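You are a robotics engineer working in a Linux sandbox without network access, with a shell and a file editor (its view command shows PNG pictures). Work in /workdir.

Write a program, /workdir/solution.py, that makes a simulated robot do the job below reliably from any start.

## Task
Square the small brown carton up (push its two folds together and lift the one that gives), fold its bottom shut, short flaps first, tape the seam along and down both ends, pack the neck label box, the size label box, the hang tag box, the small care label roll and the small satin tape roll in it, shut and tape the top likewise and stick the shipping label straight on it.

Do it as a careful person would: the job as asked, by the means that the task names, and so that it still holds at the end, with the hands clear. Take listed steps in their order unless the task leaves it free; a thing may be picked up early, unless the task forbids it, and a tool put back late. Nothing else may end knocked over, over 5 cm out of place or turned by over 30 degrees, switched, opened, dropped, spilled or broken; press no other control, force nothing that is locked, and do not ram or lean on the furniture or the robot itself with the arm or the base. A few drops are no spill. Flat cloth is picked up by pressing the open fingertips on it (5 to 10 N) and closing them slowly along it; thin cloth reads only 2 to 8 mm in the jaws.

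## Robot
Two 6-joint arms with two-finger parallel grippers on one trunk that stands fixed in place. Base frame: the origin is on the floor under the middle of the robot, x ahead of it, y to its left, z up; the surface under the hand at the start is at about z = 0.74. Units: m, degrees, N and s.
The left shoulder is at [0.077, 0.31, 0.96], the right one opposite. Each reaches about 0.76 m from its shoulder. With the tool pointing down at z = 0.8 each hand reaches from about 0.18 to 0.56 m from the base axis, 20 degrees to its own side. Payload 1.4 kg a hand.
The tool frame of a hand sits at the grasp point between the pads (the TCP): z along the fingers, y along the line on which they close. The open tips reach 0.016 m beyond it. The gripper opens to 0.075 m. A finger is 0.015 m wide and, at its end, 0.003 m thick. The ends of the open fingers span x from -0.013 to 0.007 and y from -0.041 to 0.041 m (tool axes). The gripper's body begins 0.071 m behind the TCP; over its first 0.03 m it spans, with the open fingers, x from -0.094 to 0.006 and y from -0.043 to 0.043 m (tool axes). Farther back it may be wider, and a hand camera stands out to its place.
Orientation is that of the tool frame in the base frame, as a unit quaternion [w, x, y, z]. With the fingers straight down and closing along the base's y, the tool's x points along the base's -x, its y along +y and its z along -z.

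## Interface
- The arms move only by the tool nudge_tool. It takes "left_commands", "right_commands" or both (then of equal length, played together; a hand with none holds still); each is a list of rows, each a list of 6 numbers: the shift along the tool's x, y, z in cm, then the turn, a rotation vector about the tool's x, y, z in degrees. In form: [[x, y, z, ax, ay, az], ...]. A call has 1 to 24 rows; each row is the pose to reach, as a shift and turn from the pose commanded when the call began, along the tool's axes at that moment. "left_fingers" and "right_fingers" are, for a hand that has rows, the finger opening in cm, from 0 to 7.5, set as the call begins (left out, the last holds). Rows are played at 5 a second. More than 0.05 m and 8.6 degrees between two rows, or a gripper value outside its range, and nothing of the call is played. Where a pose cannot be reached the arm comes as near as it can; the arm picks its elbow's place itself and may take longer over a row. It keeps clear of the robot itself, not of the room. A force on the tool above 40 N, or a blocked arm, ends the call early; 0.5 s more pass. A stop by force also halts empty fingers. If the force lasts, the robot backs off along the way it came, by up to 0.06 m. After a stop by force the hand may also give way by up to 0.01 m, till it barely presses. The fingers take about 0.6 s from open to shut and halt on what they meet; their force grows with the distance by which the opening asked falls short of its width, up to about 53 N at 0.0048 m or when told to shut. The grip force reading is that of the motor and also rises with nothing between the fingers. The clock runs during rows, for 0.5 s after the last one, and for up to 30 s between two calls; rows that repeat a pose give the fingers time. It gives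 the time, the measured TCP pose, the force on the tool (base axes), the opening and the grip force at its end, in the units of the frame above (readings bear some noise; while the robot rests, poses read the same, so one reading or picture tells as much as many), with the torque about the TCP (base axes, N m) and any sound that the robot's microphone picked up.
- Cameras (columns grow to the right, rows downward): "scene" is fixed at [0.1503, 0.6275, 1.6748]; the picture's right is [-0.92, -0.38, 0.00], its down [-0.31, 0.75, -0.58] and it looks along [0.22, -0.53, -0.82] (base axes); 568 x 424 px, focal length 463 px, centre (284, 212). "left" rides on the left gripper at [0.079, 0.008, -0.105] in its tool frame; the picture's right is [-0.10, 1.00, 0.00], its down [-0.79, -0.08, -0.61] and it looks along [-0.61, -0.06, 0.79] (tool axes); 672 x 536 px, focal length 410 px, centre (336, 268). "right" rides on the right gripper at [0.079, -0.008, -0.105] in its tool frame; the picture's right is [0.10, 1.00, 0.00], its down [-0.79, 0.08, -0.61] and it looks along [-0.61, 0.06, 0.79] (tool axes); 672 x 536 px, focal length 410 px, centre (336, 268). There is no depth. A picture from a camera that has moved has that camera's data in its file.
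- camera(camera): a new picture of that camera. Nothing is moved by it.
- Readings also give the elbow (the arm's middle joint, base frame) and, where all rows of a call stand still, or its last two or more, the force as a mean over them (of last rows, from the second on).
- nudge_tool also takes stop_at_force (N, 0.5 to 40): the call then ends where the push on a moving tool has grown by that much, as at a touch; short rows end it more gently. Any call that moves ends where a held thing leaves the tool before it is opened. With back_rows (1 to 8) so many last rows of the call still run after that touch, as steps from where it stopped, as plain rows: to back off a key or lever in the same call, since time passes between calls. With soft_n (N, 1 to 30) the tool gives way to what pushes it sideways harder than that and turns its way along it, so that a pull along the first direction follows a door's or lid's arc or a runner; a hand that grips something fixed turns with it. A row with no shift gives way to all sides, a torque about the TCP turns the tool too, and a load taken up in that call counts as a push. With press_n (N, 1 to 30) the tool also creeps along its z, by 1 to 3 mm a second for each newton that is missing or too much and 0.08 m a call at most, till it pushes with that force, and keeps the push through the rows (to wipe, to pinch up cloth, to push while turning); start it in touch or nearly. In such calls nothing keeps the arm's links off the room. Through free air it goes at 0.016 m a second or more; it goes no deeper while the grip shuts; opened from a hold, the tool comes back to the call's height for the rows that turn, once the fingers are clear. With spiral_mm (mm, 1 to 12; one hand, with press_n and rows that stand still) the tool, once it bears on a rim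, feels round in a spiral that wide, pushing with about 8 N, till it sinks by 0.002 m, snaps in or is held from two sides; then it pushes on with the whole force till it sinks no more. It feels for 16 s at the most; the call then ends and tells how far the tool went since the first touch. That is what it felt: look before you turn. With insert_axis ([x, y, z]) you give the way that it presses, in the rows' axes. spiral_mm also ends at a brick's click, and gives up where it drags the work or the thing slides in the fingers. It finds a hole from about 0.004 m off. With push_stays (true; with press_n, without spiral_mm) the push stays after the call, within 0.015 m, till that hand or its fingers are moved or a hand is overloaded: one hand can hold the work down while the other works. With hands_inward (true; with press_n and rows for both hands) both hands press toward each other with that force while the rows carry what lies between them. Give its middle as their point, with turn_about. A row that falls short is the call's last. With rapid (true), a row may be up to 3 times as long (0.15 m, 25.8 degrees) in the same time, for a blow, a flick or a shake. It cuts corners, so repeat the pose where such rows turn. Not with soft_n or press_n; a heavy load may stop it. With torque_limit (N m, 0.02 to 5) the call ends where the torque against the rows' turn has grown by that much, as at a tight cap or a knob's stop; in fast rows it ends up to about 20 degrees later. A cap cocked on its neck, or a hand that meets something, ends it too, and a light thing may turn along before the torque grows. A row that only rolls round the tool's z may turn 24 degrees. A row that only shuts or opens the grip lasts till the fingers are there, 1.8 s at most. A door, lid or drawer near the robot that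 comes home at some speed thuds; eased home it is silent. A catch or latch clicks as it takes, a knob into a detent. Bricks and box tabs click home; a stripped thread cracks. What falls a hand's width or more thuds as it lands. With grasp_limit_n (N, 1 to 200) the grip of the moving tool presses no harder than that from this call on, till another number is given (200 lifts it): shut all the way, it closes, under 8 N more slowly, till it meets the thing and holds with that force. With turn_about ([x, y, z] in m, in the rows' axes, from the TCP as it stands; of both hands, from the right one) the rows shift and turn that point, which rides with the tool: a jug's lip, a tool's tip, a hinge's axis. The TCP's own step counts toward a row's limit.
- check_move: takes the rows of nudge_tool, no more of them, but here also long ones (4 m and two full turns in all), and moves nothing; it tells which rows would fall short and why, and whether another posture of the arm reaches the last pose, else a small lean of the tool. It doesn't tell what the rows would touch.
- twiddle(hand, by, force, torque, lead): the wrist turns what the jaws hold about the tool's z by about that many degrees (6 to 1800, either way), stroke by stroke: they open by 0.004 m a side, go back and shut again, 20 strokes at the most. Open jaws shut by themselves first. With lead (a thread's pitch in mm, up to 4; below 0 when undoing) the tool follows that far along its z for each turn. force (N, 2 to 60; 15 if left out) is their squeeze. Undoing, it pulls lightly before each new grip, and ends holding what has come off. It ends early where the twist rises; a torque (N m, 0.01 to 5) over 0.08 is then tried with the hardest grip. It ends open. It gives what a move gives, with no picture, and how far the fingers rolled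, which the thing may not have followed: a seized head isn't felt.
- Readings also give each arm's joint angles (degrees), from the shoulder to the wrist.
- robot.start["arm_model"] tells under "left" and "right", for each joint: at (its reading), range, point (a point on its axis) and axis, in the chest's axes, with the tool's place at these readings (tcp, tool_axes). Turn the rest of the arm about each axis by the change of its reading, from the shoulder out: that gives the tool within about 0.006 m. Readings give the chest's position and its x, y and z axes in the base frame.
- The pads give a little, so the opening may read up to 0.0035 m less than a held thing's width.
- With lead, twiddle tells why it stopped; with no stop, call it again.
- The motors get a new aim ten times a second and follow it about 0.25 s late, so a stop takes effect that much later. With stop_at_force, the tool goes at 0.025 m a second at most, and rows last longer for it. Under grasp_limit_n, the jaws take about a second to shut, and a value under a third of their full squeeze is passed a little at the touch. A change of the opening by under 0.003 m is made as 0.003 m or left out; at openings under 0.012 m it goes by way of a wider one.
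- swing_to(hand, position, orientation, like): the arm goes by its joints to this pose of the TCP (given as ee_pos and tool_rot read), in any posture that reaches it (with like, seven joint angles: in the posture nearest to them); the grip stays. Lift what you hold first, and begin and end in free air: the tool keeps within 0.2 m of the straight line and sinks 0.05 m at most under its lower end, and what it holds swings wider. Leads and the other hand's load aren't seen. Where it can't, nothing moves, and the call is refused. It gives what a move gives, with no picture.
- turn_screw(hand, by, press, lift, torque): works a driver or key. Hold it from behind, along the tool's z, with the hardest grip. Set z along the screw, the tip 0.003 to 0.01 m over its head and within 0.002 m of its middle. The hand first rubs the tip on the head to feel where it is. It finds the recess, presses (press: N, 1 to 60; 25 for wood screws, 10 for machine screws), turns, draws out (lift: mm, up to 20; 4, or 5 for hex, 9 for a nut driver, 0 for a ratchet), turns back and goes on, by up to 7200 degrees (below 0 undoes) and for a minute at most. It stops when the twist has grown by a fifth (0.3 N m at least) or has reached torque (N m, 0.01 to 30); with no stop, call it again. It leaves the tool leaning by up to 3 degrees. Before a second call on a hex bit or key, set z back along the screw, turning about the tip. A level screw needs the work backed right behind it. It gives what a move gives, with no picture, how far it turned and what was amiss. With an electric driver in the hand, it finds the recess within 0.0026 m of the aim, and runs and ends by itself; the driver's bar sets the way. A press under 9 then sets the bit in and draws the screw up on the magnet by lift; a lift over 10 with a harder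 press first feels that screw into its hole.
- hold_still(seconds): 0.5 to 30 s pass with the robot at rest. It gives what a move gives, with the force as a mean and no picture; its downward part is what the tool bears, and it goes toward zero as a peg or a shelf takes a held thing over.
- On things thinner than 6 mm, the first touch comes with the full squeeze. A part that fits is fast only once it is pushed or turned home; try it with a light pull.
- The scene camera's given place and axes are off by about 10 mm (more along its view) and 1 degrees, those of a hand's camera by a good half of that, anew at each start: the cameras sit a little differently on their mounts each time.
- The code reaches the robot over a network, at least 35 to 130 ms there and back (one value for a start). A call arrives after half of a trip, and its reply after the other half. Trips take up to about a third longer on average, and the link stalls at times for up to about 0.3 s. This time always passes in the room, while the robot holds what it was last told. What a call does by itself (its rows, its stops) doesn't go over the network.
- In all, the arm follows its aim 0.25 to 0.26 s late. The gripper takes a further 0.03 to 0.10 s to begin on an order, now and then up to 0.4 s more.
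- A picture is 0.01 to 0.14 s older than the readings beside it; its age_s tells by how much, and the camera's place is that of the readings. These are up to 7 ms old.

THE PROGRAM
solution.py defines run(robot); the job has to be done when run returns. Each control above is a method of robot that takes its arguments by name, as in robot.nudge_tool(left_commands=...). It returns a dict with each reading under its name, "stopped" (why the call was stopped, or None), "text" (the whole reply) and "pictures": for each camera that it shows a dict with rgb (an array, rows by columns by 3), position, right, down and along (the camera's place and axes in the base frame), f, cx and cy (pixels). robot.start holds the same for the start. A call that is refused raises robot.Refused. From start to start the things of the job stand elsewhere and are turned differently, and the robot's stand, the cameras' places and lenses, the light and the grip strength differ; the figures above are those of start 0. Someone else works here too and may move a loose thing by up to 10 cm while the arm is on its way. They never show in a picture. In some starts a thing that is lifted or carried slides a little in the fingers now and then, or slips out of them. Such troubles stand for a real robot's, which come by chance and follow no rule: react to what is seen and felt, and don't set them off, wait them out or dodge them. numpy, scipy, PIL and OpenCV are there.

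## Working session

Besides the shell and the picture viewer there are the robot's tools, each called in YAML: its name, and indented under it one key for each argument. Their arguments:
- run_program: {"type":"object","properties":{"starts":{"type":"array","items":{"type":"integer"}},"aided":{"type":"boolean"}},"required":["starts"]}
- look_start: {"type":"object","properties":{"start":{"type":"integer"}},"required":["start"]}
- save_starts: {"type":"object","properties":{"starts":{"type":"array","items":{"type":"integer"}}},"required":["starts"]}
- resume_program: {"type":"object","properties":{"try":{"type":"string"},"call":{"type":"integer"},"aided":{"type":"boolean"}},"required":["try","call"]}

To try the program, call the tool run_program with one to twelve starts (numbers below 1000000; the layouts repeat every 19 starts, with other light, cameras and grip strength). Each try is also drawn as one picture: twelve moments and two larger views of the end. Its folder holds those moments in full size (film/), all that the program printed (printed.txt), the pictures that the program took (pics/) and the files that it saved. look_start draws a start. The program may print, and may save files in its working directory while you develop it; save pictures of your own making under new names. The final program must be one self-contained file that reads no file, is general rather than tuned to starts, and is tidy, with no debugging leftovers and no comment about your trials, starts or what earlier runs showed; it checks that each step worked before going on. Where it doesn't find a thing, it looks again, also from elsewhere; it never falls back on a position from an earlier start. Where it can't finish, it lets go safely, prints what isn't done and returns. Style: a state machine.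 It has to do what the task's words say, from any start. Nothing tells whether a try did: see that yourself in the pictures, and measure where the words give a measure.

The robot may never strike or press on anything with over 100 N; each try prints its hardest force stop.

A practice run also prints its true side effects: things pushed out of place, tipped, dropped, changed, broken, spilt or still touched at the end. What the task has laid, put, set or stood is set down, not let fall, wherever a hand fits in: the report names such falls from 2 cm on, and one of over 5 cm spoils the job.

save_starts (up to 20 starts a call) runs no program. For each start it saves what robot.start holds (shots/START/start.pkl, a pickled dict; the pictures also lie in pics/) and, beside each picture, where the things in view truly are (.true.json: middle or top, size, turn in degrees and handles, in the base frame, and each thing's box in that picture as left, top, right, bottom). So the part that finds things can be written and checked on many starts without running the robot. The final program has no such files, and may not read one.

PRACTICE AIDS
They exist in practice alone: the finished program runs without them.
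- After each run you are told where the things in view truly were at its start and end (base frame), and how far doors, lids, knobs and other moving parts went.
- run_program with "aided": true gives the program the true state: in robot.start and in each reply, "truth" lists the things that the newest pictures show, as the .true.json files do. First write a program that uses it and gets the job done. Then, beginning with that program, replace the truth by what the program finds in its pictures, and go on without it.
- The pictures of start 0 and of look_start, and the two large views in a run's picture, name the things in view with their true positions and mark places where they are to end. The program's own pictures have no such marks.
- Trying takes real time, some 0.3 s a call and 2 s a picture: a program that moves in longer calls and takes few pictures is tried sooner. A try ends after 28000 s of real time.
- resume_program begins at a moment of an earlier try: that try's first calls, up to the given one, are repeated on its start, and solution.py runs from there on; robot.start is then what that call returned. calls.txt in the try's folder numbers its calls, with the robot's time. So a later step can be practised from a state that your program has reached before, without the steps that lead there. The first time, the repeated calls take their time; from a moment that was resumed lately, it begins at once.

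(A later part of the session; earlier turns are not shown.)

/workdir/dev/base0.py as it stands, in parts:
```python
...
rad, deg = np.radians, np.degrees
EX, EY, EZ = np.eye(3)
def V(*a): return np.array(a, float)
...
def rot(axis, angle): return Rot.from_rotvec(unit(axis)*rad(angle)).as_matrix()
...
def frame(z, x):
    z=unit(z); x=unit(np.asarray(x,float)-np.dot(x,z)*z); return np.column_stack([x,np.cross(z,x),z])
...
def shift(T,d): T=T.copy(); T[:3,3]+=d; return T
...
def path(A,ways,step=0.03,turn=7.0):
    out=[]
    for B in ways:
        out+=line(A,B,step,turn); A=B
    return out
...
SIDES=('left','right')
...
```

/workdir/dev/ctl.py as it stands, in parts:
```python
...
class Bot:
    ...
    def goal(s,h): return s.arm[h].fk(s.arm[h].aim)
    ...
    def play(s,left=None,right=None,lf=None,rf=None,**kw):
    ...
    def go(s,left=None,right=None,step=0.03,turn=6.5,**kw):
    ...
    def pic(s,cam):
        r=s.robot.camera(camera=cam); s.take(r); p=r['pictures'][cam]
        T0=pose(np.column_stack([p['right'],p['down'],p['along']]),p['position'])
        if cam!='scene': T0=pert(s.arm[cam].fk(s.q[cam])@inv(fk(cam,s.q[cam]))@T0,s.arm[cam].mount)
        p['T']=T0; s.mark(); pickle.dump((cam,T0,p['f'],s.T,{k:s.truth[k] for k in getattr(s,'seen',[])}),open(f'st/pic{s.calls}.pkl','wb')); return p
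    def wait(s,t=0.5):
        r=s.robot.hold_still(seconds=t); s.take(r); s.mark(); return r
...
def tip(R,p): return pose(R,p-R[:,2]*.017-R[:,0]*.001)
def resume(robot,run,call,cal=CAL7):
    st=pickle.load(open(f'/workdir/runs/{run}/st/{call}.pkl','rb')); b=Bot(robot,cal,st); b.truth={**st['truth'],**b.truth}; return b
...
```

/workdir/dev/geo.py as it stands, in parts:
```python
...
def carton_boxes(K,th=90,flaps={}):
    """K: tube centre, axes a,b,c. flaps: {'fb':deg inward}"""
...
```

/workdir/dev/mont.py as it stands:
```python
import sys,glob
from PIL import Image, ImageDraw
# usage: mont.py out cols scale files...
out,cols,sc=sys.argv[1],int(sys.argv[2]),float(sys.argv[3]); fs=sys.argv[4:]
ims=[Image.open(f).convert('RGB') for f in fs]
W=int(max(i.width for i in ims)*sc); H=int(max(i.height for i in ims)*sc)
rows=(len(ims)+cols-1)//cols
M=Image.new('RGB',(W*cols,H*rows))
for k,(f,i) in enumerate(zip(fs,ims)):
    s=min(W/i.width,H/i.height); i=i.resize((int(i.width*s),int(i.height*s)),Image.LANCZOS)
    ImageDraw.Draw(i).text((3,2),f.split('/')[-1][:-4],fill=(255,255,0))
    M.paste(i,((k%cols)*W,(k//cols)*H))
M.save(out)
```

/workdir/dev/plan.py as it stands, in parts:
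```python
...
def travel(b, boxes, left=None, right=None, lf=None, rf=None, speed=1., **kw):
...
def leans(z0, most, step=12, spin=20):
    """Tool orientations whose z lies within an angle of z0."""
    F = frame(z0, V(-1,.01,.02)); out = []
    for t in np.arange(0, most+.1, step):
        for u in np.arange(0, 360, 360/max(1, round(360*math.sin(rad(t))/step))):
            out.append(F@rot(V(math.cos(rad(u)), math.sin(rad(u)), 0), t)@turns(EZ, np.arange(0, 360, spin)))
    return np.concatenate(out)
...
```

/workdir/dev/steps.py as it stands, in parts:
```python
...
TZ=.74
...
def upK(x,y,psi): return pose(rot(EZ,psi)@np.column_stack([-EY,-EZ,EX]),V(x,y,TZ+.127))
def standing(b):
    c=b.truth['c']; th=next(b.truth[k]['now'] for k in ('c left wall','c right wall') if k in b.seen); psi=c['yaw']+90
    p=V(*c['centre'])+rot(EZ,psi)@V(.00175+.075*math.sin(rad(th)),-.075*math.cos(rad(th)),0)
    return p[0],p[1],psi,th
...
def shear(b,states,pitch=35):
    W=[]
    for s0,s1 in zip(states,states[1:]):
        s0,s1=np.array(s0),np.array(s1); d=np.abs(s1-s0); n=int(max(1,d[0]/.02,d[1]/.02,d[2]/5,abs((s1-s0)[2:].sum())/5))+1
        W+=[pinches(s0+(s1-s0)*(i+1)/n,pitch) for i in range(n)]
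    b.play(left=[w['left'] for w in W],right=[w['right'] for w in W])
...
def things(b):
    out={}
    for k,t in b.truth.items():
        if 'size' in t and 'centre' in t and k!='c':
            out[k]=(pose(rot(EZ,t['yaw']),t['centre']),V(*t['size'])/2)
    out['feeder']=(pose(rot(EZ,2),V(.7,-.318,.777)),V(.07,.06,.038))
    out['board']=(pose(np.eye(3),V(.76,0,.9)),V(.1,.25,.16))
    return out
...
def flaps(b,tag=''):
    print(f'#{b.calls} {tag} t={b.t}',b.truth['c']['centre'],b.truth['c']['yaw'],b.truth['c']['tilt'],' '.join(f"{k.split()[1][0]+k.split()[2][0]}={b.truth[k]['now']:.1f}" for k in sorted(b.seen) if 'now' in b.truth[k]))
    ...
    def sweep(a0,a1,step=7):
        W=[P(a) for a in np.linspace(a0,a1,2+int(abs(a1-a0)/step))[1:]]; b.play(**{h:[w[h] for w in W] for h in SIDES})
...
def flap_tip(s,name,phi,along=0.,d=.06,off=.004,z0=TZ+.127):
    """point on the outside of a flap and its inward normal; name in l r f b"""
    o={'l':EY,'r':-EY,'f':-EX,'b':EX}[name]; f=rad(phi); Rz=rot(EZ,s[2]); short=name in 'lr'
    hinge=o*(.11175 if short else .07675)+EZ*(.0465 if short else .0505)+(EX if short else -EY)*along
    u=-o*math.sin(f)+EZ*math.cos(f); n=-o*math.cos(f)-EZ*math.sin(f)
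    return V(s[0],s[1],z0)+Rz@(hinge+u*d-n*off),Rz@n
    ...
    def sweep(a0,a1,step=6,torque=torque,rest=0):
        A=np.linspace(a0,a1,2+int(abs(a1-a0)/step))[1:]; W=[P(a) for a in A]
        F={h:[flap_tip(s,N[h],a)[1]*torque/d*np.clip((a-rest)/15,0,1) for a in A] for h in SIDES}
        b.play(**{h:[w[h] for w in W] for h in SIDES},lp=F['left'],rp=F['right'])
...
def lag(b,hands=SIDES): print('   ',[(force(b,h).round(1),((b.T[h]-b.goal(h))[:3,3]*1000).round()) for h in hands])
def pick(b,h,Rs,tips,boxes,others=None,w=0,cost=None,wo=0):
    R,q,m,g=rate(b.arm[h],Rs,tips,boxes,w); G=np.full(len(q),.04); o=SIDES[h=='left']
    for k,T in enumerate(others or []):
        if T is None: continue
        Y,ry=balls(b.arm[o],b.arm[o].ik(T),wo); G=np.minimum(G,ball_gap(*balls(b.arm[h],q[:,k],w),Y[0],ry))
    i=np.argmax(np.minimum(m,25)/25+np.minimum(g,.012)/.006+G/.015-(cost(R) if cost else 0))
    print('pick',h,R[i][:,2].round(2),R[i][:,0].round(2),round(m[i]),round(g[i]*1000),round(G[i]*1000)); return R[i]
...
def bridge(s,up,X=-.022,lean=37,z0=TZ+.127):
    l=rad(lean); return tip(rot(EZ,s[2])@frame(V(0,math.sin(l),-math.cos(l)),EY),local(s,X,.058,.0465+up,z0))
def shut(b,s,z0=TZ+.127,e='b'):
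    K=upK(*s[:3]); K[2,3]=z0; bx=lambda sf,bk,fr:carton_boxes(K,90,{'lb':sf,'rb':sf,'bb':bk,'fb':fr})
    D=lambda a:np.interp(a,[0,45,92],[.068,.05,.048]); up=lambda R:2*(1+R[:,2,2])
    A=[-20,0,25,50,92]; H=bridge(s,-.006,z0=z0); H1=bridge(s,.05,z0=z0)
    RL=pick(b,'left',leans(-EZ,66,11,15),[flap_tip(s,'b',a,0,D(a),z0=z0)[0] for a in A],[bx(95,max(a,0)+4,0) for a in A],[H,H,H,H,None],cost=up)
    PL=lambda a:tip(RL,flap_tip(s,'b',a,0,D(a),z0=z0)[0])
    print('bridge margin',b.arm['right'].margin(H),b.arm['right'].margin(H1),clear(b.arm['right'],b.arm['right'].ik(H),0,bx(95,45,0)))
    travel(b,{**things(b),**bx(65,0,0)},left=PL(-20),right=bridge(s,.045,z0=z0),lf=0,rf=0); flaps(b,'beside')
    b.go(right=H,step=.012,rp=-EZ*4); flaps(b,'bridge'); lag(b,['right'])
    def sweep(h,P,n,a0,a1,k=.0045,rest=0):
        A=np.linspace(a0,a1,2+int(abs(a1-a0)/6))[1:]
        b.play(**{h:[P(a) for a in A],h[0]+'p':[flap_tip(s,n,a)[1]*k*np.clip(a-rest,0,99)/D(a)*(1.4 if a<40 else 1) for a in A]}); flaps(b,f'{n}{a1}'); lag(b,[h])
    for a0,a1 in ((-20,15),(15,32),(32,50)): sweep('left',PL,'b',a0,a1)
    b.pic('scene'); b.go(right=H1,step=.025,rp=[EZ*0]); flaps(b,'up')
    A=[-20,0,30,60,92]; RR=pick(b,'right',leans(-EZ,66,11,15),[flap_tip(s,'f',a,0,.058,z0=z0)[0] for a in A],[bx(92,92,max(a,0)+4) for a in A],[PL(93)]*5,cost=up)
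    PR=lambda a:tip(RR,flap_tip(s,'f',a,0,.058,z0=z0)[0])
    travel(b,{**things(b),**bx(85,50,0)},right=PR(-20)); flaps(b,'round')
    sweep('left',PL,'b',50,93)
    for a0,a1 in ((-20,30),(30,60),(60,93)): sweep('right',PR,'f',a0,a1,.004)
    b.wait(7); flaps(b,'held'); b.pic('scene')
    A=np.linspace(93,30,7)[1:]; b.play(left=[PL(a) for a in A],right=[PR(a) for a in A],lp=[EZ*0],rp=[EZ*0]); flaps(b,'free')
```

View /workdir/tmp/m.png

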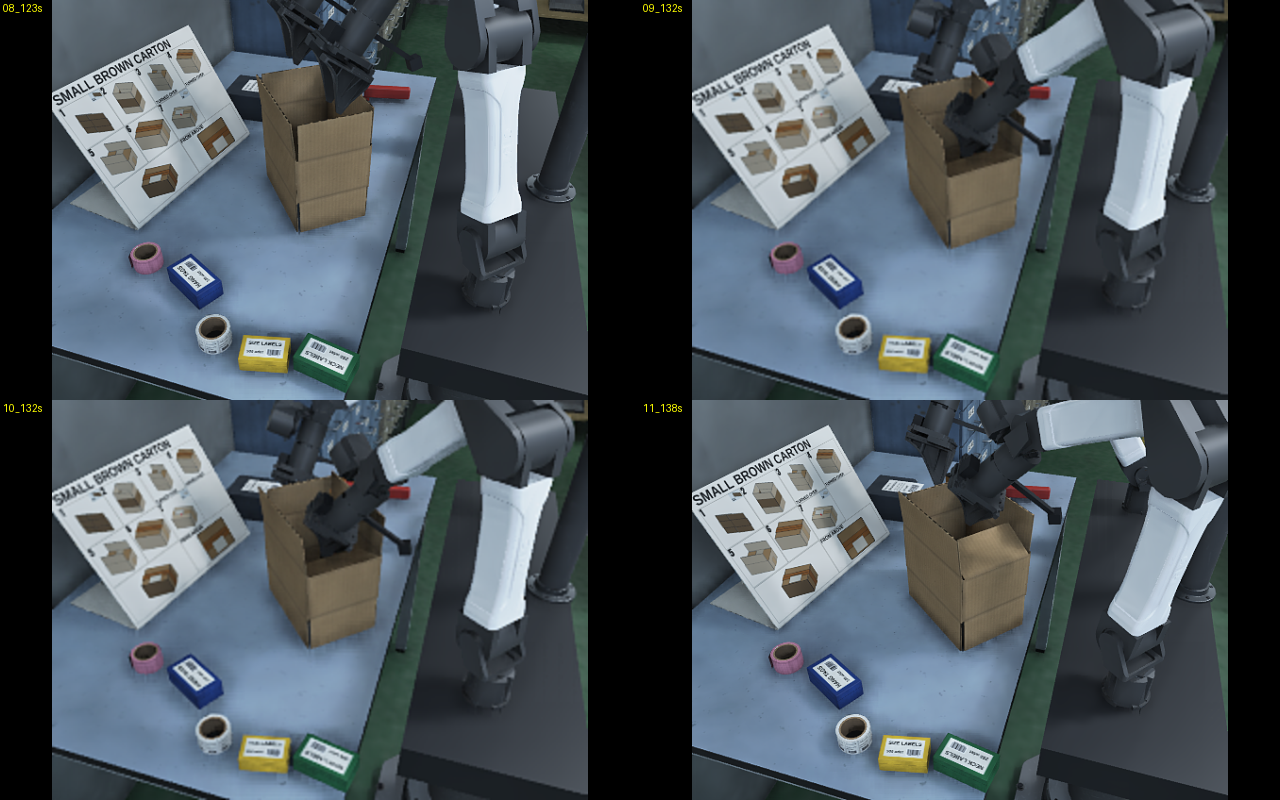

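```bash
cd /workdir
head -c 900 runs/028_start7/printed.txt; python3 tmp/lay.py 2>/dev/null | tail -3; cat tmp/lay.py | tail -12
```

```text
#65 over t=117.1 [0.332, -0.006, 0.866] -114.0 90 bb=-5.4 bw=45.0 fb=0.1 lb=0.7 lw=135.0 rb=0.2 rt=0.9 rw=135.0
#66 back t=120.5 [0.362, -0.047, 0.866] -52.0 90 bb=-5.4 bw=90.1 fb=0.1 lb=0.6 lw=89.9 rb=0.1 rt=0.9 rw=89.9
#67 loose t=122.1 [0.362, -0.047, 0.866] -52.0 90 bb=-5.4 bw=89.3 fb=0.1 lb=0.5 lw=90.7 rb=0.1 rt=0.9 rw=90.7
#68 clear t=123.1 [0.362, -0.047, 0.866] -52.0 90 bb=-5.4 bw=89.3 fb=0.1 lb=0.5 lt=-1.2 lw=90.7 rb=0.1 rw=90.7
pair [(array([ 0.35, -0.42, -0.84]), array([-0.6 ,  0.59, -0.54]), 49, 4), (array([ 0.28,  0.63, -0.72]), array([-0.78, -0.29, -0.56]), 41, -3)] 40
#70 beside t=127.5 [0.362, -0.047, 0.866] -52.0 90 bb=-5.4 bw=89.3 fb=0.1 lb=0.5 lw=90.7 rb=0.1 rt=0.9 rw=90.7
#71 45 t=130.3 [0.359, -0.042, 0.866] -52.0 90 bb=-5.4 bw=93.0 fb=0.1 lb=43.5 lt=-1.2 lw=87.0 rb=35.7 rw=87.0
#71  t=130.3 l p=[0.366 0.073 0.965] err=[-5.7  7.5 -6.7] dq=[-0.1  0.2  0.4  1.9  0.8 -0    px=lambda x,y:(int((.62-y)*S),int((.95-x)*S))
    for n,t in things(k).items():
        if 'size' in t and 'centre' in t:
            sx,sy=t['size'][:2]; a=(-sx/2,sx/2); b=(-sy/2,sy/2)
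            if n=='small brown carton': a=(-.11,.26); b=(-.127,.127)
            R=rot(EZ,t['yaw']); pts=[px(*(V(*t['centre'])+R@V(u,v,0))[:2]) for u,v in ((a[0],b[0]),(a[1],b[0]),(a[1],b[1]),(a[0],b[1]))]
            cv2.polylines(im,[np.array(pts)],True,(0,255,255),1)
    for y in (.3,-.3):
        cv2.circle(im,px(.06,y),4,(0,0,255),-1); cv2.circle(im,px(.06,y),int(.5*S),(0,0,255),1)
    cv2.putText(im,str(k),(5,25),0,.9,(0,255,0),2); tiles.append(im)
  tiles.append(tiles[0]*0)
  cv2.imwrite('tmp/m.png',np.vstack([np.hstack(tiles[i:i+4]) for i in range(0,20,4)]))
```

```bash
cd /workdir; cat >> dev/steps.py <<'E'
def shortflaps(b,s,z0=TZ+.127,top=115,e='b'):
    K=upK(*s[:3]); K[2,3]=z0; bx=lambda l,r:carton_boxes(K,90,{'lb':l,'rb':r}); up=lambda R:2*(1+R[:,2,2])
    D=lambda a:np.interp(a,[0,45,92],[.064,.056,.056]); A=[-20,0,40,80,top]; P={}
    for h,o in (('right','left'),('left','right')):
        n=h[0]; b.play(**{h:[b.goal(h)]*2,n+'f':.03}); b.go(**{h:shift(b.goal(h),V(0,0,.045))})
        B=[bx(0,max(a,0)+4) if n=='r' else bx(max(a,0)+4,top) for a in A]
        R=pick(b,h,leans(-EZ,55,11,15),[flap_tip(s,n,a,0,D(a),z0=z0)[0] for a in A],B,[b.goal(o)]*5,cost=up)
        P[h]=lambda a,R=R,n=n:tip(R,flap_tip(s,n,a,0,D(a),z0=z0)[0])
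        travel(b,{**things(b),**B[0]},**{h:P[h](-20),n+'f':0}); flaps(b,'beside')
        W=np.linspace(-20,top,19)[1:]
        b.play(**{h:[P[h](a) for a in W],n+'p':[flap_tip(s,n,a)[1]*.0028*np.clip(a,0,70)/D(a) for a in W]}); flaps(b,n); lag(b)
    b.wait(4); flaps(b,'held')
    W=np.linspace(top,30,8)[1:]; b.play(**{h:[P[h](a) for a in W] for h in SIDES},lp=[EZ*0],rp=[EZ*0]); flaps(b,'free')
E
cat > solution.py <<'E'
import sys; sys.path.insert(0,'/workdir/dev')
from steps import *
def run(robot):
    b=resume(robot,'028_start7',66); b.pic('scene')
    shear(b,[(.42,0,38,91),(.40,-.015,43,91)]); flaps(b,'placed')
    shortflaps(b,standing(b))
    shut(b,standing(b))
E
python3 dev/dry.py 028_start7 66 2>&1 | grep -v '^#\|^   \|^  >' | tail -20
```

```text
dry ok, t= 56.8
pick right [ 0.35  0.41 -0.84] [-0.88 -0.15 -0.45] 34 4 40
pick left [ 0.47 -0.28 -0.84] [-0.83  0.19 -0.53] 49 9 40
pick left [ 0.18 -0.51 -0.84] [-0.96 -0.26 -0.05] 28 10 16
bridge margin 11.722936459420723 -0.6128955446620807 [(-1, 'finger', 'rb'), (1, 'body', 'bb'), (3, 'body', 'rb'), (6, 'finger', 'lb'), (8, 'body', 'fb'), (8, 'body', 'fw')]
pick right [ 0.66  0.23 -0.72] [-0.59  0.75 -0.3 ] 38 12 39
```

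resume_program:
  try: "028_start7"
  call: 66
  aided: true

```text
start 7: the program ran to its end; ended at 184 s after 27 calls; force stops 0; side effects: none; picture: runs/031_start7/film.png
truly, at the start (base frame, m): small brown carton middle [0.335, -0.004, 0.742], turned -87.0 degrees; neck label box middle [0.322, 0.181, 0.757], turned -19.0 degrees; small brown carton inside top [0.29, -0.006, 0.818], turned -87.0 degrees; size label box middle [0.365, 0.431, 0.755], turned -167.0 degrees; hang tag box middle [0.584, 0.002, 0.758], turned -90.0 degrees; small care label roll middle [0.416, 0.265, 0.756], turned -94.0 degrees; small satin tape roll middle [0.654, 0.303, 0.756], turned -13.0 degrees; shipping label middle [0.667, -0.318, 0.815], turned -88.0 degrees; small brown carton front bottom flap middle [0.246, -0.008, 0.742], turned to 0.0 degrees (shut 90.0, open 0.0); small brown carton left bottom flap middle [0.248, 0.027, 0.748], turned to 0.0 degrees (shut 90.0, open 0.0); small brown carton left wall middle [0.333, 0.032, 0.748], turned to 2.0 degrees (shut 90.0, open 0.0); small brown carton back bottom flap middle [0.254, -0.158, 0.751], turned to 0.0 degrees (shut 90.0, open 0.0); small brown carton back wall middle [0.343, -0.153, 0.751], turned to 178.0 degrees (shut 90.0, open 0.0); small brown carton left top flap middle [0.418, 0.036, 0.748], turned to 0.0 degrees (shut 90.0, open 0.0); small brown carton front top flap middle [0.423, 0.001, 0.742], turned to 0.0 degrees (shut 90.0, open 0.0); small brown carton back top flap middle [0.431, -0.148, 0.751], turned to 0.0 degrees (shut 90.0, open 0.0)
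truly, at the end (base frame, m): small brown carton middle [0.243, 0.144, 0.866], turned -48.0 degrees; neck label box middle [0.27, 0.418, 0.757], turned -10.0 degrees; small brown carton inside top [0.301, 0.195, 0.911], turned -48.0 degrees; size label box middle [0.365, 0.431, 0.755], turned -167.0 degrees; hang tag box middle [0.54, 0.329, 0.758], turned -28.0 degrees; small care label roll middle [0.457, 0.421, 0.756], turned -94.0 degrees; small satin tape roll middle [0.654, 0.303, 0.756], turned -13.0 degrees; shipping label middle [0.667, -0.318, 0.815], turned -88.0 degrees; small brown carton right bottom flap middle [0.372, 0.115, 0.95], turned to 14.0 degrees (shut 90.0, open 0.0); small brown carton right wall middle [0.378, 0.108, 0.866], turned to 86.6 degrees (shut 90.0, open 0.0); small brown carton front bottom flap middle [0.243, 0.143, 0.955], turned to -1.3 degrees (shut 90.0, open 0.0); small brown carton back bottom flap middle [0.368, 0.243, 0.955], turned to -8.7 degrees (shut 90.0, open 0.0); small brown carton back wall middle [0.364, 0.239, 0.866], turned to 93.4 degrees (shut 90.0, open 0.0); small brown carton right top flap middle [0.377, 0.108, 0.782], turned to 0.8 degrees (shut 90.0, open 0.0); small brown carton left bottom flap middle [0.251, 0.248, 0.93], turned to 64.4 degrees (shut 90.0, open 0.0); small brown carton front top flap middle [0.243, 0.144, 0.778], turned to -0.1 degrees (shut 90.0, open 0.0)
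truly, parts that move: small brown carton front bottom flap turns from 90 (shut) to 0 (open) degrees: 0 at the start, -1.4 to 0.1 on the way, -1.3 at the end; small brown carton left bottom flap turns from 90 (shut) to 0 (open) degrees: 0 at the start, -0.8 to 111.5 on the way, 64.4 at the end; small brown carton left wall turns from 90 (shut) to 0 (open) degrees: 2 at the start, 2 to 135 on the way, 86.7 at the end; small brown carton back bottom flap turns from 90 (shut) to 0 (open) degrees: 0 at the start, -8.9 to 0 on the way, -8.7 at the end; small brown carton back wall turns from 90 (shut) to 0 (open) degrees: 178 at the start, 45 to 178 on the way, 93.4 at the end; small brown carton left top flap turns from 90 (shut) to 0 (open) degrees: 0 at the start, -1.2 to 0 on the way, -1.2 at the end; small brown carton front top flap turns from 90 (shut) to 0 (open) degrees: 0 at the start, -1.8 to 0 on the way, -0.1 at the end; small brown carton back top flap turns from 90 (shut) to 0 (open) degrees: 0 at the start, -0.6 to 0 on the way, -0.6 at the end
-1.1]), array([-2.,  8., -7.])), (array([-0.5,  2.4, -9.9]), array([25., -8., 15.]))]
#77 held t=148.0 [0.329, -0.043, 0.866] -41.0 90 bb=-5.4 bw=92.6 fb=-1.4 lb=111.5 lt=-1.2 lw=87.4 rb=11.6 rw=87.4
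#78 free t=150.2 [0.311, -0.008, 0.866] -50.0 90 bb=-5.2 bw=93.3 fb=-1.4 lb=66.3 lw=86.7 rb=1.4 rt=0.9 rw=86.7
pick left [-0.01 -0.54 -0.84] [-1.    0.01  0.  ] 16 12 17
bridge margin 20.466931685645548 8.817731533753857 [(-1, 'finger', 'rb'), (1, 'body', 'bb'), (3, 'body', 'rb'), (6, 'finger', 'lb'), (8, 'body', 'fb'), (8, 'body', 'fw')]
#79 beside t=154.7 [0.244, 0.138, 0.868] -41.0 88 bb=-5.2 bw=93.4 fb=-1.4 ft=-0.4 lb=64.7 rb=1.4 rt=0.9 rw=86.6
#80 bridge t=156.2 [0.238, 0.146, 0.866] -46.0 90 bb=-5.2 bw=93.4 fb=-1.4 ft=-1.4 lb=64.7 rb=1.4 rt=0.9 rw=86.6
    [(array([ 0.6,  2.1, -6.2]), array([-3., -1.,  8.]))]
#81 b15 t=158.0 [0.239, 0.146, 0.866] -46.0 90 bb=-5.3 bw=93.4 fb=-1.4 ft=-1.7 lb=64.6 rb=1.4 rt=0.9 rw=86.6
    [(array([0.5, 0. , 1.1]), array([-7., -2., -4.]))]
#82 b32 t=159.2 [0.239, 0.146, 0.866] -46.0 90 bb=-5.3 bw=93.4 fb=-1.4 ft=-1.8 lb=64.6 rb=1.4 rt=0.9 rw=86.6
    [(array([0.6, 0.4, 1.4]), array([-13.,  -4.,  -8.]))]
#83 b50 t=160.6 [0.239, 0.147, 0.866] -46.0 90 bb=-5.3 bw=93.4 fb=-1.4 ft=-1.8 lb=64.6 rb=1.2 rt=0.9 rw=86.6
    [(array([-0.3,  0.3,  0. ]), array([-12.,  -1., -10.]))]
#85 up t=162.1 [0.239, 0.147, 0.868] -46.0 91 bb=-5.3 bw=93.4 fb=-1.4 ft=-1.5 lb=64.6 rb=0.8 rt=0.9 rw=86.6
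pick right [ 0.66  0.23 -0.72] [-0.59  0.75 -0.3 ] 27 12 40
#86 round t=165.7 [0.238, 0.146, 0.866] -46.0 90 bb=-5.3 bw=93.4 fb=-1.4 ft=-1.4 lb=64.6 rb=0.6 rt=0.9 rw=86.6
#87 b93 t=167.9 [0.252, 0.128, 0.882] -46.0 90 bb=-5.5 bw=93.0 fb=-1.4 ft=-0.0 lb=64.5 rb=29.1 rt=0.9 rw=87.0
    [(array([ 0.6, -1.5, -7.7]), array([3., 4., 9.]))]
#88 f30 t=170.3 [0.252, 0.127, 0.883] -46.0 89 bb=-7.6 bt=-0.6 bw=93.4 fb=-1.4 lb=64.5 rb=31.2 rt=0.9 rw=86.6
    [(array([-1. , -1.1,  1.8]), array([ 4.,  2., -4.]))]
#89 f60 t=172.1 [0.253, 0.126, 0.883] -46.0 89 bb=-8.0 bw=93.4 fb=-1.4 ft=-0.1 lb=64.5 rb=31.6 rt=0.9 rw=86.6
    [(array([-1. , -1. ,  1.8]), array([ -4.,  -8., -20.]))]
#90 f93 t=173.9 [0.253, 0.126, 0.883] -46.0 89 bb=-8.2 bw=93.4 fb=-1.4 ft=-0.1 lb=64.5 rb=31.8 rt=0.9 rw=86.6
    [(array([-1. , -0.8,  2.3]), array([-28., -34., -51.]))]
#91 held t=181.5 [0.254, 0.125, 0.884] -45.0 89 bb=-8.9 bw=93.4 fb=-1.4 ft=-0.1 lb=64.5 rb=32.6 rt=0.9 rw=86.6
#93 free t=183.6 [0.243, 0.144, 0.866] -48.0 90 bb=-8.7 bw=93.4 fb=-1.3 ft=-0.1 lb=64.4 rb=14.0 rt=0.8 rw=86.6
```

```bash
cd /workdir; head -c 1300 runs/031_start7/printed.txt;  python3 dev/mont.py tmp/m.png 2 1 $(ls runs/031_start7/film/*.png | sort | sed -n '4,7p')
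```

```text
#68 placed t=121.6 [0.347, -0.066, 0.866] -46.0 90 bb=-5.4 bw=91.4 fb=0.1 lb=0.7 lw=88.6 rb=-0.1 rt=0.9 rw=88.6
pick right [ 0.19  0.32 -0.93] [-0.98  0.04 -0.19] 10 6 40
#71 beside t=127.7 [0.347, -0.067, 0.866] -45.0 90 bb=-5.4 bw=90.9 fb=0.1 lb=0.5 lt=-1.2 lw=89.1 rb=-0.0 rw=89.1
#72 r t=131.9 [0.329, -0.042, 0.867] -43.0 90 bb=-5.4 bw=93.2 fb=0.1 lb=6.3 lw=86.8 rb=11.9 rt=0.9 rw=86.8
    [(array([ 3.4, -1.9, -2.3]), array([-18.,  16.,   0.])), (array([ 0. ,  3.5, -9.7]), array([ 23., -13.,  15.]))]
pick left [ 0.18 -0.51 -0.84] [ 0.06  0.86 -0.51] 45 9 40
#75 beside t=139.2 [0.326, -0.039, 0.866] -41.0 90 bb=-5.4 bw=95.1 fb=0.1 lb=14.9 lw=84.9 rb=10.4 rt=0.9 rw=84.9
#76 l t=143.4 [0.33, -0.043, 0.866] -42.0 90 bb=-5.4 bw=92.6 fb=-1.4 lb=111.3 lt=-1.2 lw=87.4 rb=11.6 rw=87.4
    [(array([-1.8,  0.2, -1.1]), array([-2.,  8., -7.])), (array([-0.5,  2.4, -9.9]), array([25., -8., 15.]))]
#77 held t=148.0 [0.329, -0.043, 0.866] -41.0 90 bb=-5.4 bw=92.6 fb=-1.4 lb=111.5 lt=-1.2 lw=87.4 rb=11.6 rw=87.4
#78 free t=150.2 [0.311, -0.008, 0.866] -50.0 90 bb=-5.2 bw=93.3 fb=-1.4 lb=66.3 lw=86.7 rb=1.4 rt=0.9 rw=86.7
pick left [-0.01 -0.54 -0.84] [-1.    0.01  0.  ] 16 12 17
bridge margin 20.466931685645548 8.817731533753857 [(-1, 'finger', 'rb'), (1, 'body', 'bb'), (3, 'body', 'rb'), (6, 
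```

View /workdir/tmp/m.png

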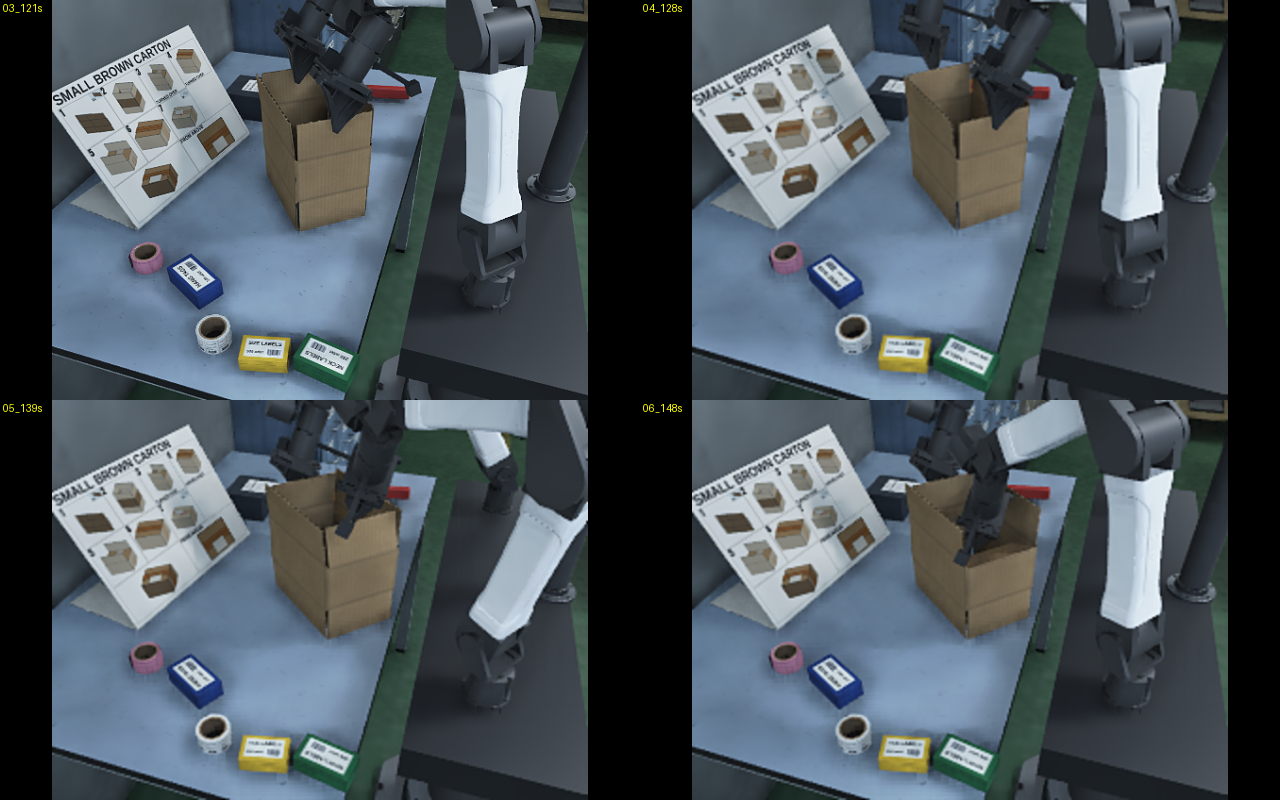

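```bash
cd /workdir
python3 - <<'E'
s=open('dev/steps.py').read()
i=s.index('def shortflaps')
s=s[:i]+'''def shortflaps(b,s,z0=TZ+.127,top=112,e='b',tq=.22):
    K=upK(*s[:3]); K[2,3]=z0; bx=lambda l,r:carton_boxes(K,90,{'lb':l,'rb':r})
    D=lambda a:np.interp(a,[0,45,92],[.066,.06,.058]); A=[-20,0,40,80,top]; P={}
    for h,o in (('right','left'),('left','right')):
        n=h[0]; b.play(**{h:[b.goal(h)]*2,n+'f':.03}); b.go(**{h:shift(b.goal(h),V(0,0,.045))})
        B=[bx(0,max(a,0)+4) if n=='r' else bx(max(a,0)+4,top) for a in A]; n0=flap_tip(s,n,0)[1]
        R=pick(b,h,leans(-EZ,55,11,15),[flap_tip(s,n,a,0,D(a),z0=z0)[0] for a in A],B,[b.goal(o)]*5,cost=lambda R:4*np.abs(R[:,:,2]@n0-.55)+(1+R[:,2,2]))
        P[h]=lambda a,R=R,n=n:tip(R,flap_tip(s,n,a,0,D(a),z0=z0)[0])
        travel(b,{**things(b),**B[0]},**{h:P[h](-20),n+'f':0}); flaps(b,'beside'); base=b.arm[o].push[:3].copy() if n=='l' else -EZ*2
        for a0,a1 in ((-20,15),(15,35),(35,60),(60,top)):
            W=np.linspace(a0,a1,2+int((a1-a0)/7))[1:]
            F=[flap_tip(s,n,a)[1]*np.interp(a,[0,15,60,110],[0,tq,tq,.16])/D(a) for a in W]
            b.play(**{h:[P[h](a) for a in W],n+'p':F,o:[b.goal(o)],o[0]+'p':[base-f*V(1,1,0)*(.85 if n=='r' else .5) for f in F]}); flaps(b,f'{n}{a1}'); lag(b)
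    b.wait(4); flaps(b,'held')
    W=np.linspace(top,30,8)[1:]; b.play(**{h:[P[h](a) for a in W] for h in SIDES},lp=[EZ*0],rp=[EZ*0]); flaps(b,'free')
'''
s=s.replace("h[0]+'p':[flap_tip(s,n,a)[1]*k*np.clip(a-rest,0,99)/D(a)*(1.4 if a<40 else 1) for a in A]}); flaps(b,f'{n}{a1}'); lag(b,[h])",
 "h[0]+'p':F,o:[b.goal(o)],o[0]+'p':[-EZ*hold-f*V(1,1,0)*share for f in F]}); flaps(b,f'{n}{a1}'); lag(b)")
s=s.replace("""def sweep(h,P,n,a0,a1,k=.0045,rest=0):
        A=np.linspace(a0,a1,2+int(abs(a1-a0)/6))[1:]
""","""def sweep(h,P,n,a0,a1,hold,share):
        A=np.linspace(a0,a1,2+int(abs(a1-a0)/6))[1:]; o=SIDES[h=='left']
        F=[flap_tip(s,n,a)[1]*np.interp(a,[0,18],[0,.3])/D(a) for a in A]
""")
s=s.replace("sweep('left',PL,'b',a0,a1)","sweep('left',PL,'b',a0,a1,4,.4)").replace("sweep('left',PL,'b',50,93)","sweep('left',PL,'b',50,93,0,0)").replace("sweep('right',PR,'f',a0,a1,.004)","sweep('right',PR,'f',a0,a1,8,.5)")
s=s.replace("flap_tip(s,'f',a,0,.058,z0=z0)","flap_tip(s,'f',a,0,D(a),z0=z0)").replace("[.068,.05,.048]","[.068,.056,.054]")
s=s.replace("[H,H,H,H,None],cost=up)","[H,H,H,H,None],cost=away('b'))").replace("[PL(93)]*5,cost=up)","[PL(93)]*5,cost=away('f'))").replace("up=lambda R:2*(1+R[:,2,2])\n    A=[-20,0,25","away=lambda n:lambda R:4*np.abs(R[:,:,2]@flap_tip(s,n,0)[1]-.6)+(1+R[:,2,2])\n    A=[-20,0,25")
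open('dev/steps.py','w').write(s)
E
cat > solution.py <<'E'
import sys; sys.path.insert(0,'/workdir/dev')
from steps import *
def run(robot):
    b=resume(robot,'031_start7',68); b.pic('scene')
    shortflaps(b,standing(b))
    if min(b.truth[f'c {k} bottom flap']['now'] for k in SIDES)<45 and b.t>100: return
    shut(b,standing(b))
E
python3 dev/dry.py 031_start7 68 2>&1 | grep -v '^#\|^   \|^  >' | tail -20
```

```text
pick right [ 0.1   0.81 -0.57] [-0.84 -0.24 -0.49] 27 2 40
pick left [ 0.35 -0.42 -0.84] [-0.39  0.75 -0.54] 48 11 40
pick left [-0.01 -0.82 -0.57] [-0.25  0.56 -0.79] 33 11 14
bridge margin 9.012042743594833 -2.9435789168548183 [(-1, 'finger', 'rb'), (1, 'body', 'bb'), (3, 'body', 'rb'), (6, 'finger', 'lb'), (8, 'body', 'fb'), (8, 'body', 'fw')]
Traceback (most recent call last):
  File "/workdir/dev/dry.py", line 32, in <module>
  File "/workdir/solution.py", line 7, in run
  File "/workdir/dev/steps.py", line 175, in shut
  File "/workdir/dev/plan.py", line 92, in travel
RuntimeError: right unreachable [27.6422 45.7439 57.6389 89.7764 53.9014 69.7258]
```

```bash
cd /workdir; python3 - <<'E'
s=open('dev/steps.py').read()
s=s.replace("l=rad(lean); return tip(rot(EZ,s[2])@frame(V(0,math.sin(l),-math.cos(l)),EY)","l=rad(lean); return tip(rot(EZ,s[2])@rot(EY,-np.interp(up,[0,.05],[2,10]))@frame(V(0,math.sin(l),-math.cos(l)),EY)")
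open('dev/steps.py','w').write(s)
E
python3 dev/dry.py 031_start7 68 2>&1 | grep -v '^#\|^   \|^  >' | tail -20
```

```text
dry ok, t= 61.39999999999999
pick right [ 0.1   0.81 -0.57] [-0.84 -0.24 -0.49] 27 2 40
pick left [ 0.35 -0.42 -0.84] [-0.39  0.75 -0.54] 48 11 40
pick left [-0.01 -0.82 -0.57] [-0.25  0.56 -0.79] 33 11 16
bridge margin 11.911304337802136 11.880835197086512 [(-1, 'finger', 'rb'), (1, 'body', 'bb'), (2, 'body', 'rb'), (5, 'body', 'fb'), (6, 'finger', 'lb'), (8, 'body', 'fw')]
pick right [ 0.66  0.23 -0.72] [-0.74  0.34 -0.57] 50 13 39
```

resume_program:
  try: "031_start7"
  call: 68
  aided: true

```text
start 7: the program ran to its end; ended at 153 s after 17 calls; force stops 0; side effects: none; picture: runs/032_start7/film.png
truly, at the start (base frame, m): small brown carton middle [0.335, -0.004, 0.742], turned -87.0 degrees; neck label box middle [0.322, 0.181, 0.757], turned -19.0 degrees; small brown carton inside top [0.29, -0.006, 0.818], turned -87.0 degrees; size label box middle [0.365, 0.431, 0.755], turned -167.0 degrees; hang tag box middle [0.584, 0.002, 0.758], turned -90.0 degrees; small care label roll middle [0.416, 0.265, 0.756], turned -94.0 degrees; small satin tape roll middle [0.654, 0.303, 0.756], turned -13.0 degrees; shipping label middle [0.667, -0.318, 0.815], turned -88.0 degrees; small brown carton front bottom flap middle [0.246, -0.008, 0.742], turned to 0.0 degrees (shut 90.0, open 0.0); small brown carton left bottom flap middle [0.248, 0.027, 0.748], turned to 0.0 degrees (shut 90.0, open 0.0); small brown carton left wall middle [0.333, 0.032, 0.748], turned to 2.0 degrees (shut 90.0, open 0.0); small brown carton back bottom flap middle [0.254, -0.158, 0.751], turned to 0.0 degrees (shut 90.0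, open 0.0); small brown carton back wall middle [0.343, -0.153, 0.751], turned to 178.0 degrees (shut 90.0, open 0.0); small brown carton left top flap middle [0.418, 0.036, 0.748], turned to 0.0 degrees (shut 90.0, open 0.0); small brown carton front top flap middle [0.423, 0.001, 0.742], turned to 0.0 degrees (shut 90.0, open 0.0); small brown carton back top flap middle [0.431, -0.148, 0.751], turned to 0.0 degrees (shut 90.0, open 0.0)
truly, at the end (base frame, m): small brown carton middle [0.477, -0.052, 0.866], turned -7.0 degrees; neck label box middle [0.27, 0.418, 0.757], turned -10.0 degrees; size label box middle [0.365, 0.431, 0.755], turned -167.0 degrees; hang tag box middle [0.54, 0.329, 0.758], turned -28.0 degrees; small care label roll middle [0.457, 0.421, 0.756], turned -94.0 degrees; small satin tape roll middle [0.654, 0.303, 0.756], turned -13.0 degrees; small brown carton front bottom flap middle [0.477, -0.052, 0.955], turned to 0.0 degrees (shut 90.0, open 0.0); small brown carton left bottom flap middle [0.399, 0.032, 0.951], turned to 1.4 degrees (shut 90.0, open 0.0); small brown carton left wall middle [0.398, 0.032, 0.866], turned to 72.9 degrees (shut 90.0, open 0.0); small brown carton right bottom flap middle [0.614, 0.005, 0.951], turned to 8.1 degrees (shut 90.0, open 0.0); small brown carton back bottom flap middle [0.54, 0.092, 0.955], turned to -5.4 degrees (shut 90.0, open 0.0); small brown carton front top flap middle [0.477, -0.053, 0.778], turned to -0.4 degrees (shut 90.0, open 0.0); small brown carton left top flap middle [0.397, 0.033, 0.782], turned to -1.2 degrees (shut 90.0, open 0.0); small brown carton right wall middle [0.619, 0.003, 0.866], turned to 72.9 degrees (shut 90.0, open 0.0); small brown carton back wall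 middle [0.539, 0.088, 0.866], turned to 107.1 degrees (shut 90.0, open 0.0); small brown carton back top flap middle [0.539, 0.088, 0.778], turned to 0.8 degrees (shut 90.0, open 0.0)
truly, parts that move: small brown carton front bottom flap turns from 90 (shut) to 0 (open) degrees: 0 at the start, 0 to 0.1 on the way, 0 at the end; small brown carton left bottom flap turns from 90 (shut) to 0 (open) degrees: 0 at the start, 0 to 7.8 on the way, 1.4 at the end; small brown carton left wall turns from 90 (shut) to 0 (open) degrees: 2 at the start, 2 to 90.2 on the way, 72.9 at the end; small brown carton back bottom flap turns from 90 (shut) to 0 (open) degrees: 0 at the start, -5.4 to 0 on the way, -5.4 at the end; small brown carton back wall turns from 90 (shut) to 0 (open) degrees: 178 at the start, 89.8 to 178 on the way, 107.1 at the end; small brown carton left top flap turns from 90 (shut) to 0 (open) degrees: 0 at the start, -1.2 to 0 on the way, -1.2 at the end; small brown carton front top flap turns from 90 (shut) to 0 (open) degrees: 0 at the start, -3.9 to 1.4 on the way, -0.4 at the end; small brown carton back top flap turns from 90 (shut) to 0 (open) degrees: 0 at the start, 0 to 0.8 on the way, 0.8 at the end
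pick right [ 0.1   0.81 -0.57] [-0.84 -0.24 -0.49] 27 2 40
#72 beside t=126.5 [0.347, -0.066, 0.866] -45.0 90 bb=-5.4 bw=90.7 fb=0.1 lb=0.6 lt=-1.2 lw=89.3 rb=-0.0 rt=0.9 rw=89.3
#73 r15 t=128.3 [0.347, -0.066, 0.867] -45.0 90 bb=-5.4 bw=91.2 fb=0.1 lb=1.0 lt=-1.2 lw=88.8 rb=12.1 rt=0.9 rw=88.8
    [(array([ 2.6, -1.7, -2.8]), array([-2., -1., -1.])), (array([-2.6,  2.1, -1.3]), array([ 0., -0., -4.]))]
#74 r35 t=129.7 [0.347, -0.056, 0.866] -41.0 90 bb=-5.4 bw=94.7 fb=0.1 lb=2.4 lt=-1.2 lw=85.3 rb=21.9 rt=0.9 rw=85.3
    [(array([ 3. , -2. , -3.2]), array([-5.,  3., -0.])), (array([-3.7,  1.8, -1.9]), array([ 6., -3., -5.]))]
#75 r60 t=131.2 [0.356, -0.024, 0.867] -25.0 90 bb=-5.4 bw=111.4 fb=0.1 lb=4.5 lt=-1.2 lw=68.6 rb=9.9 rt=0.9 rw=68.6
    [(array([ 3.3, -2. , -3.8]), array([-11.,   8.,  -0.])), (array([-3.5,  1.5, -2.6]), array([ 9., -6., -6.]))]
#76 r112 t=133.4 [0.357, -0.016, 0.866] -22.0 90 bb=-5.4 bw=115.4 fb=0.1 ft=-3.3 lb=4.7 lw=64.6 rb=8.2 rt=0.9 rw=64.6
    [(array([ 1.8, -0.5, -3.3]), array([-12.,   9.,  -1.])), (array([-0.3,  2.6, -8.3]), array([14., -2., 22.]))]
pick left [ 0.35 -0.42 -0.84] [-0.39  0.75 -0.54] 48 11 40
#79 beside t=139.9 [0.356, -0.016, 0.866] -21.0 90 bb=-5.4 bw=115.4 fb=0.1 ft=-1.2 lb=0.9 lw=64.6 rb=8.1 rt=0.8 rw=64.6
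#80 l15 t=141.7 [0.416, -0.051, 0.866] -12.0 90 bb=-5.4 bw=109.5 fb=0.1 ft=-1.1 lb=1.5 lw=70.5 rb=8.1 rt=0.8 rw=70.5
    [(array([0. , 0.1, 1. ]), array([  8., -10.,   3.])), (array([-2. ,  0.5, -2.1]), array([ -0.,  -6., -17.]))]
#81 l35 t=142.9 [0.434, -0.056, 0.866] -10.0 90 bb=-5.4 bw=108.8 fb=0.1 ft=-1.1 lb=2.1 lt=-1.2 lw=71.2 rb=8.1 rw=71.2
    [(array([-0.3,  0.2,  0.9]), array([ 6., -7., -1.])), (array([-1.5,  0.6, -2. ]), array([ -2.,  -6., -18.]))]
#82 l60 t=144.3 [0.45, -0.059, 0.866] -8.0 90 bb=-5.4 bw=108.4 fb=0.1 ft=-1.0 lb=2.4 lt=-1.2 lw=71.6 rb=8.1 rw=71.6
    [(array([ 0.2, -0.1, -0.3]), array([-1.,  0., -7.])), (array([-1.1,  0.3, -2. ]), array([ -2.,  -6., -18.]))]
#83 l112 t=146.5 [0.467, -0.061, 0.866] -7.0 90 bb=-5.4 bw=108.0 fb=0.1 ft=-0.7 lb=7.8 lt=-1.2 lw=72.0 rw=72.0
    [(array([ 0.6, -0.6, -3.5]), array([-6.,  5., -3.])), (array([-0.4, -0.2, -2. ]), array([ -0.,  -8., -19.]))]
#84 held t=151.2 [0.467, -0.062, 0.866] -7.0 90 bb=-5.4 bw=108.2 fb=0.0 ft=-0.4 lb=7.8 lt=-1.2 lw=71.8 rw=71.8
#85 free t=153.4 [0.477, -0.052, 0.866] -7.0 90 bb=-5.4 fb=0.0 ft=-0.4 lb=1.4 lt=-1.2 lw=72.9 rb=8.1 rw=72.9
```

```bash
cd /workdir; head -c 2400 runs/032_start7/printed.txt
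```

```text
pick right [ 0.1   0.81 -0.57] [-0.84 -0.24 -0.49] 27 2 40
#72 beside t=126.5 [0.347, -0.066, 0.866] -45.0 90 bb=-5.4 bw=90.7 fb=0.1 lb=0.6 lt=-1.2 lw=89.3 rb=-0.0 rt=0.9 rw=89.3
#73 r15 t=128.3 [0.347, -0.066, 0.867] -45.0 90 bb=-5.4 bw=91.2 fb=0.1 lb=1.0 lt=-1.2 lw=88.8 rb=12.1 rt=0.9 rw=88.8
    [(array([ 2.6, -1.7, -2.8]), array([-2., -1., -1.])), (array([-2.6,  2.1, -1.3]), array([ 0., -0., -4.]))]
#74 r35 t=129.7 [0.347, -0.056, 0.866] -41.0 90 bb=-5.4 bw=94.7 fb=0.1 lb=2.4 lt=-1.2 lw=85.3 rb=21.9 rt=0.9 rw=85.3
    [(array([ 3. , -2. , -3.2]), array([-5.,  3., -0.])), (array([-3.7,  1.8, -1.9]), array([ 6., -3., -5.]))]
#75 r60 t=131.2 [0.356, -0.024, 0.867] -25.0 90 bb=-5.4 bw=111.4 fb=0.1 lb=4.5 lt=-1.2 lw=68.6 rb=9.9 rt=0.9 rw=68.6
    [(array([ 3.3, -2. , -3.8]), array([-11.,   8.,  -0.])), (array([-3.5,  1.5, -2.6]), array([ 9., -6., -6.]))]
#76 r112 t=133.4 [0.357, -0.016, 0.866] -22.0 90 bb=-5.4 bw=115.4 fb=0.1 ft=-3.3 lb=4.7 lw=64.6 rb=8.2 rt=0.9 rw=64.6
    [(array([ 1.8, -0.5, -3.3]), array([-12.,   9.,  -1.])), (array([-0.3,  2.6, -8.3]), array([14., -2., 22.]))]
pick left [ 0.35 -0.42 -0.84] [-0.39  0.75 -0.54] 48 11 40
#79 beside t=139.9 [0.356, -0.016, 0.866] -21.0 90 bb=-5.4 bw=115.4 fb=0.1 ft=-1.2 lb=0.9 lw=64.6 rb=8.1 rt=0.8 rw=64.6
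#80 l15 t=141.7 [0.416, -0.051, 0.866] -12.0 90 bb=-5.4 bw=109.5 fb=0.1 ft=-1.1 lb=1.5 lw=70.5 rb=8.1 rt=0.8 rw=70.5
    [(array([0. , 0.1, 1. ]), array([  8., -10.,   3.])), (array([-2. ,  0.5, -2.1]), array([ -0.,  -6., -17.]))]
#81 l35 t=142.9 [0.434, -0.056, 0.866] -10.0 90 bb=-5.4 bw=108.8 fb=0.1 ft=-1.1 lb=2.1 lt=-1.2 lw=71.2 rb=8.1 rw=71.2
    [(array([-0.3,  0.2,  0.9]), array([ 6., -7., -1.])), (array([-1.5,  0.6, -2. ]), array([ -2.,  -6., -18.]))]
#82 l60 t=144.3 [0.45, -0.059, 0.866] -8.0 90 bb=-5.4 bw=108.4 fb=0.1 ft=-1.0 lb=2.4 lt=-1.2 lw=71.6 rb=8.1 rw=71.6
    [(array([ 0.2, -0.1, -0.3]), array([-1.,  0., -7.])), (array([-1.1,  0.3, -2. ]), array([ -2.,  -6., -18.]))]
#83 l112 t=146.5 [0.467, -0.061, 0.866] -7.0 90 bb=-5.4 bw=108.0 fb=0.1 ft=-0.7 lb=7.8 lt=-1.2 lw=72.0 rw=72.0
    [(array([ 0.6, -0.6, -3.5]), array([-6.,  5., -3.])), (array([-0.4, -0.2, -2. ]), array([ -0.,  -8., -19.]))]
#84 held t=151.2 [0.467, -0.062, 0.866] -7.0 90 bb=-5.4 bw=108.2 fb=0.0 ft=-0.4 lb=7.8 lt=-1.2 lw=71.8 rw=71.8
#85 free t=153.4 [0.477, -0.052, 0.866] -7.0 90 bb=-5.4 fb=0.0 ft=-0.4 lb=1.4 lt=-1.2 lw=72.9 
```

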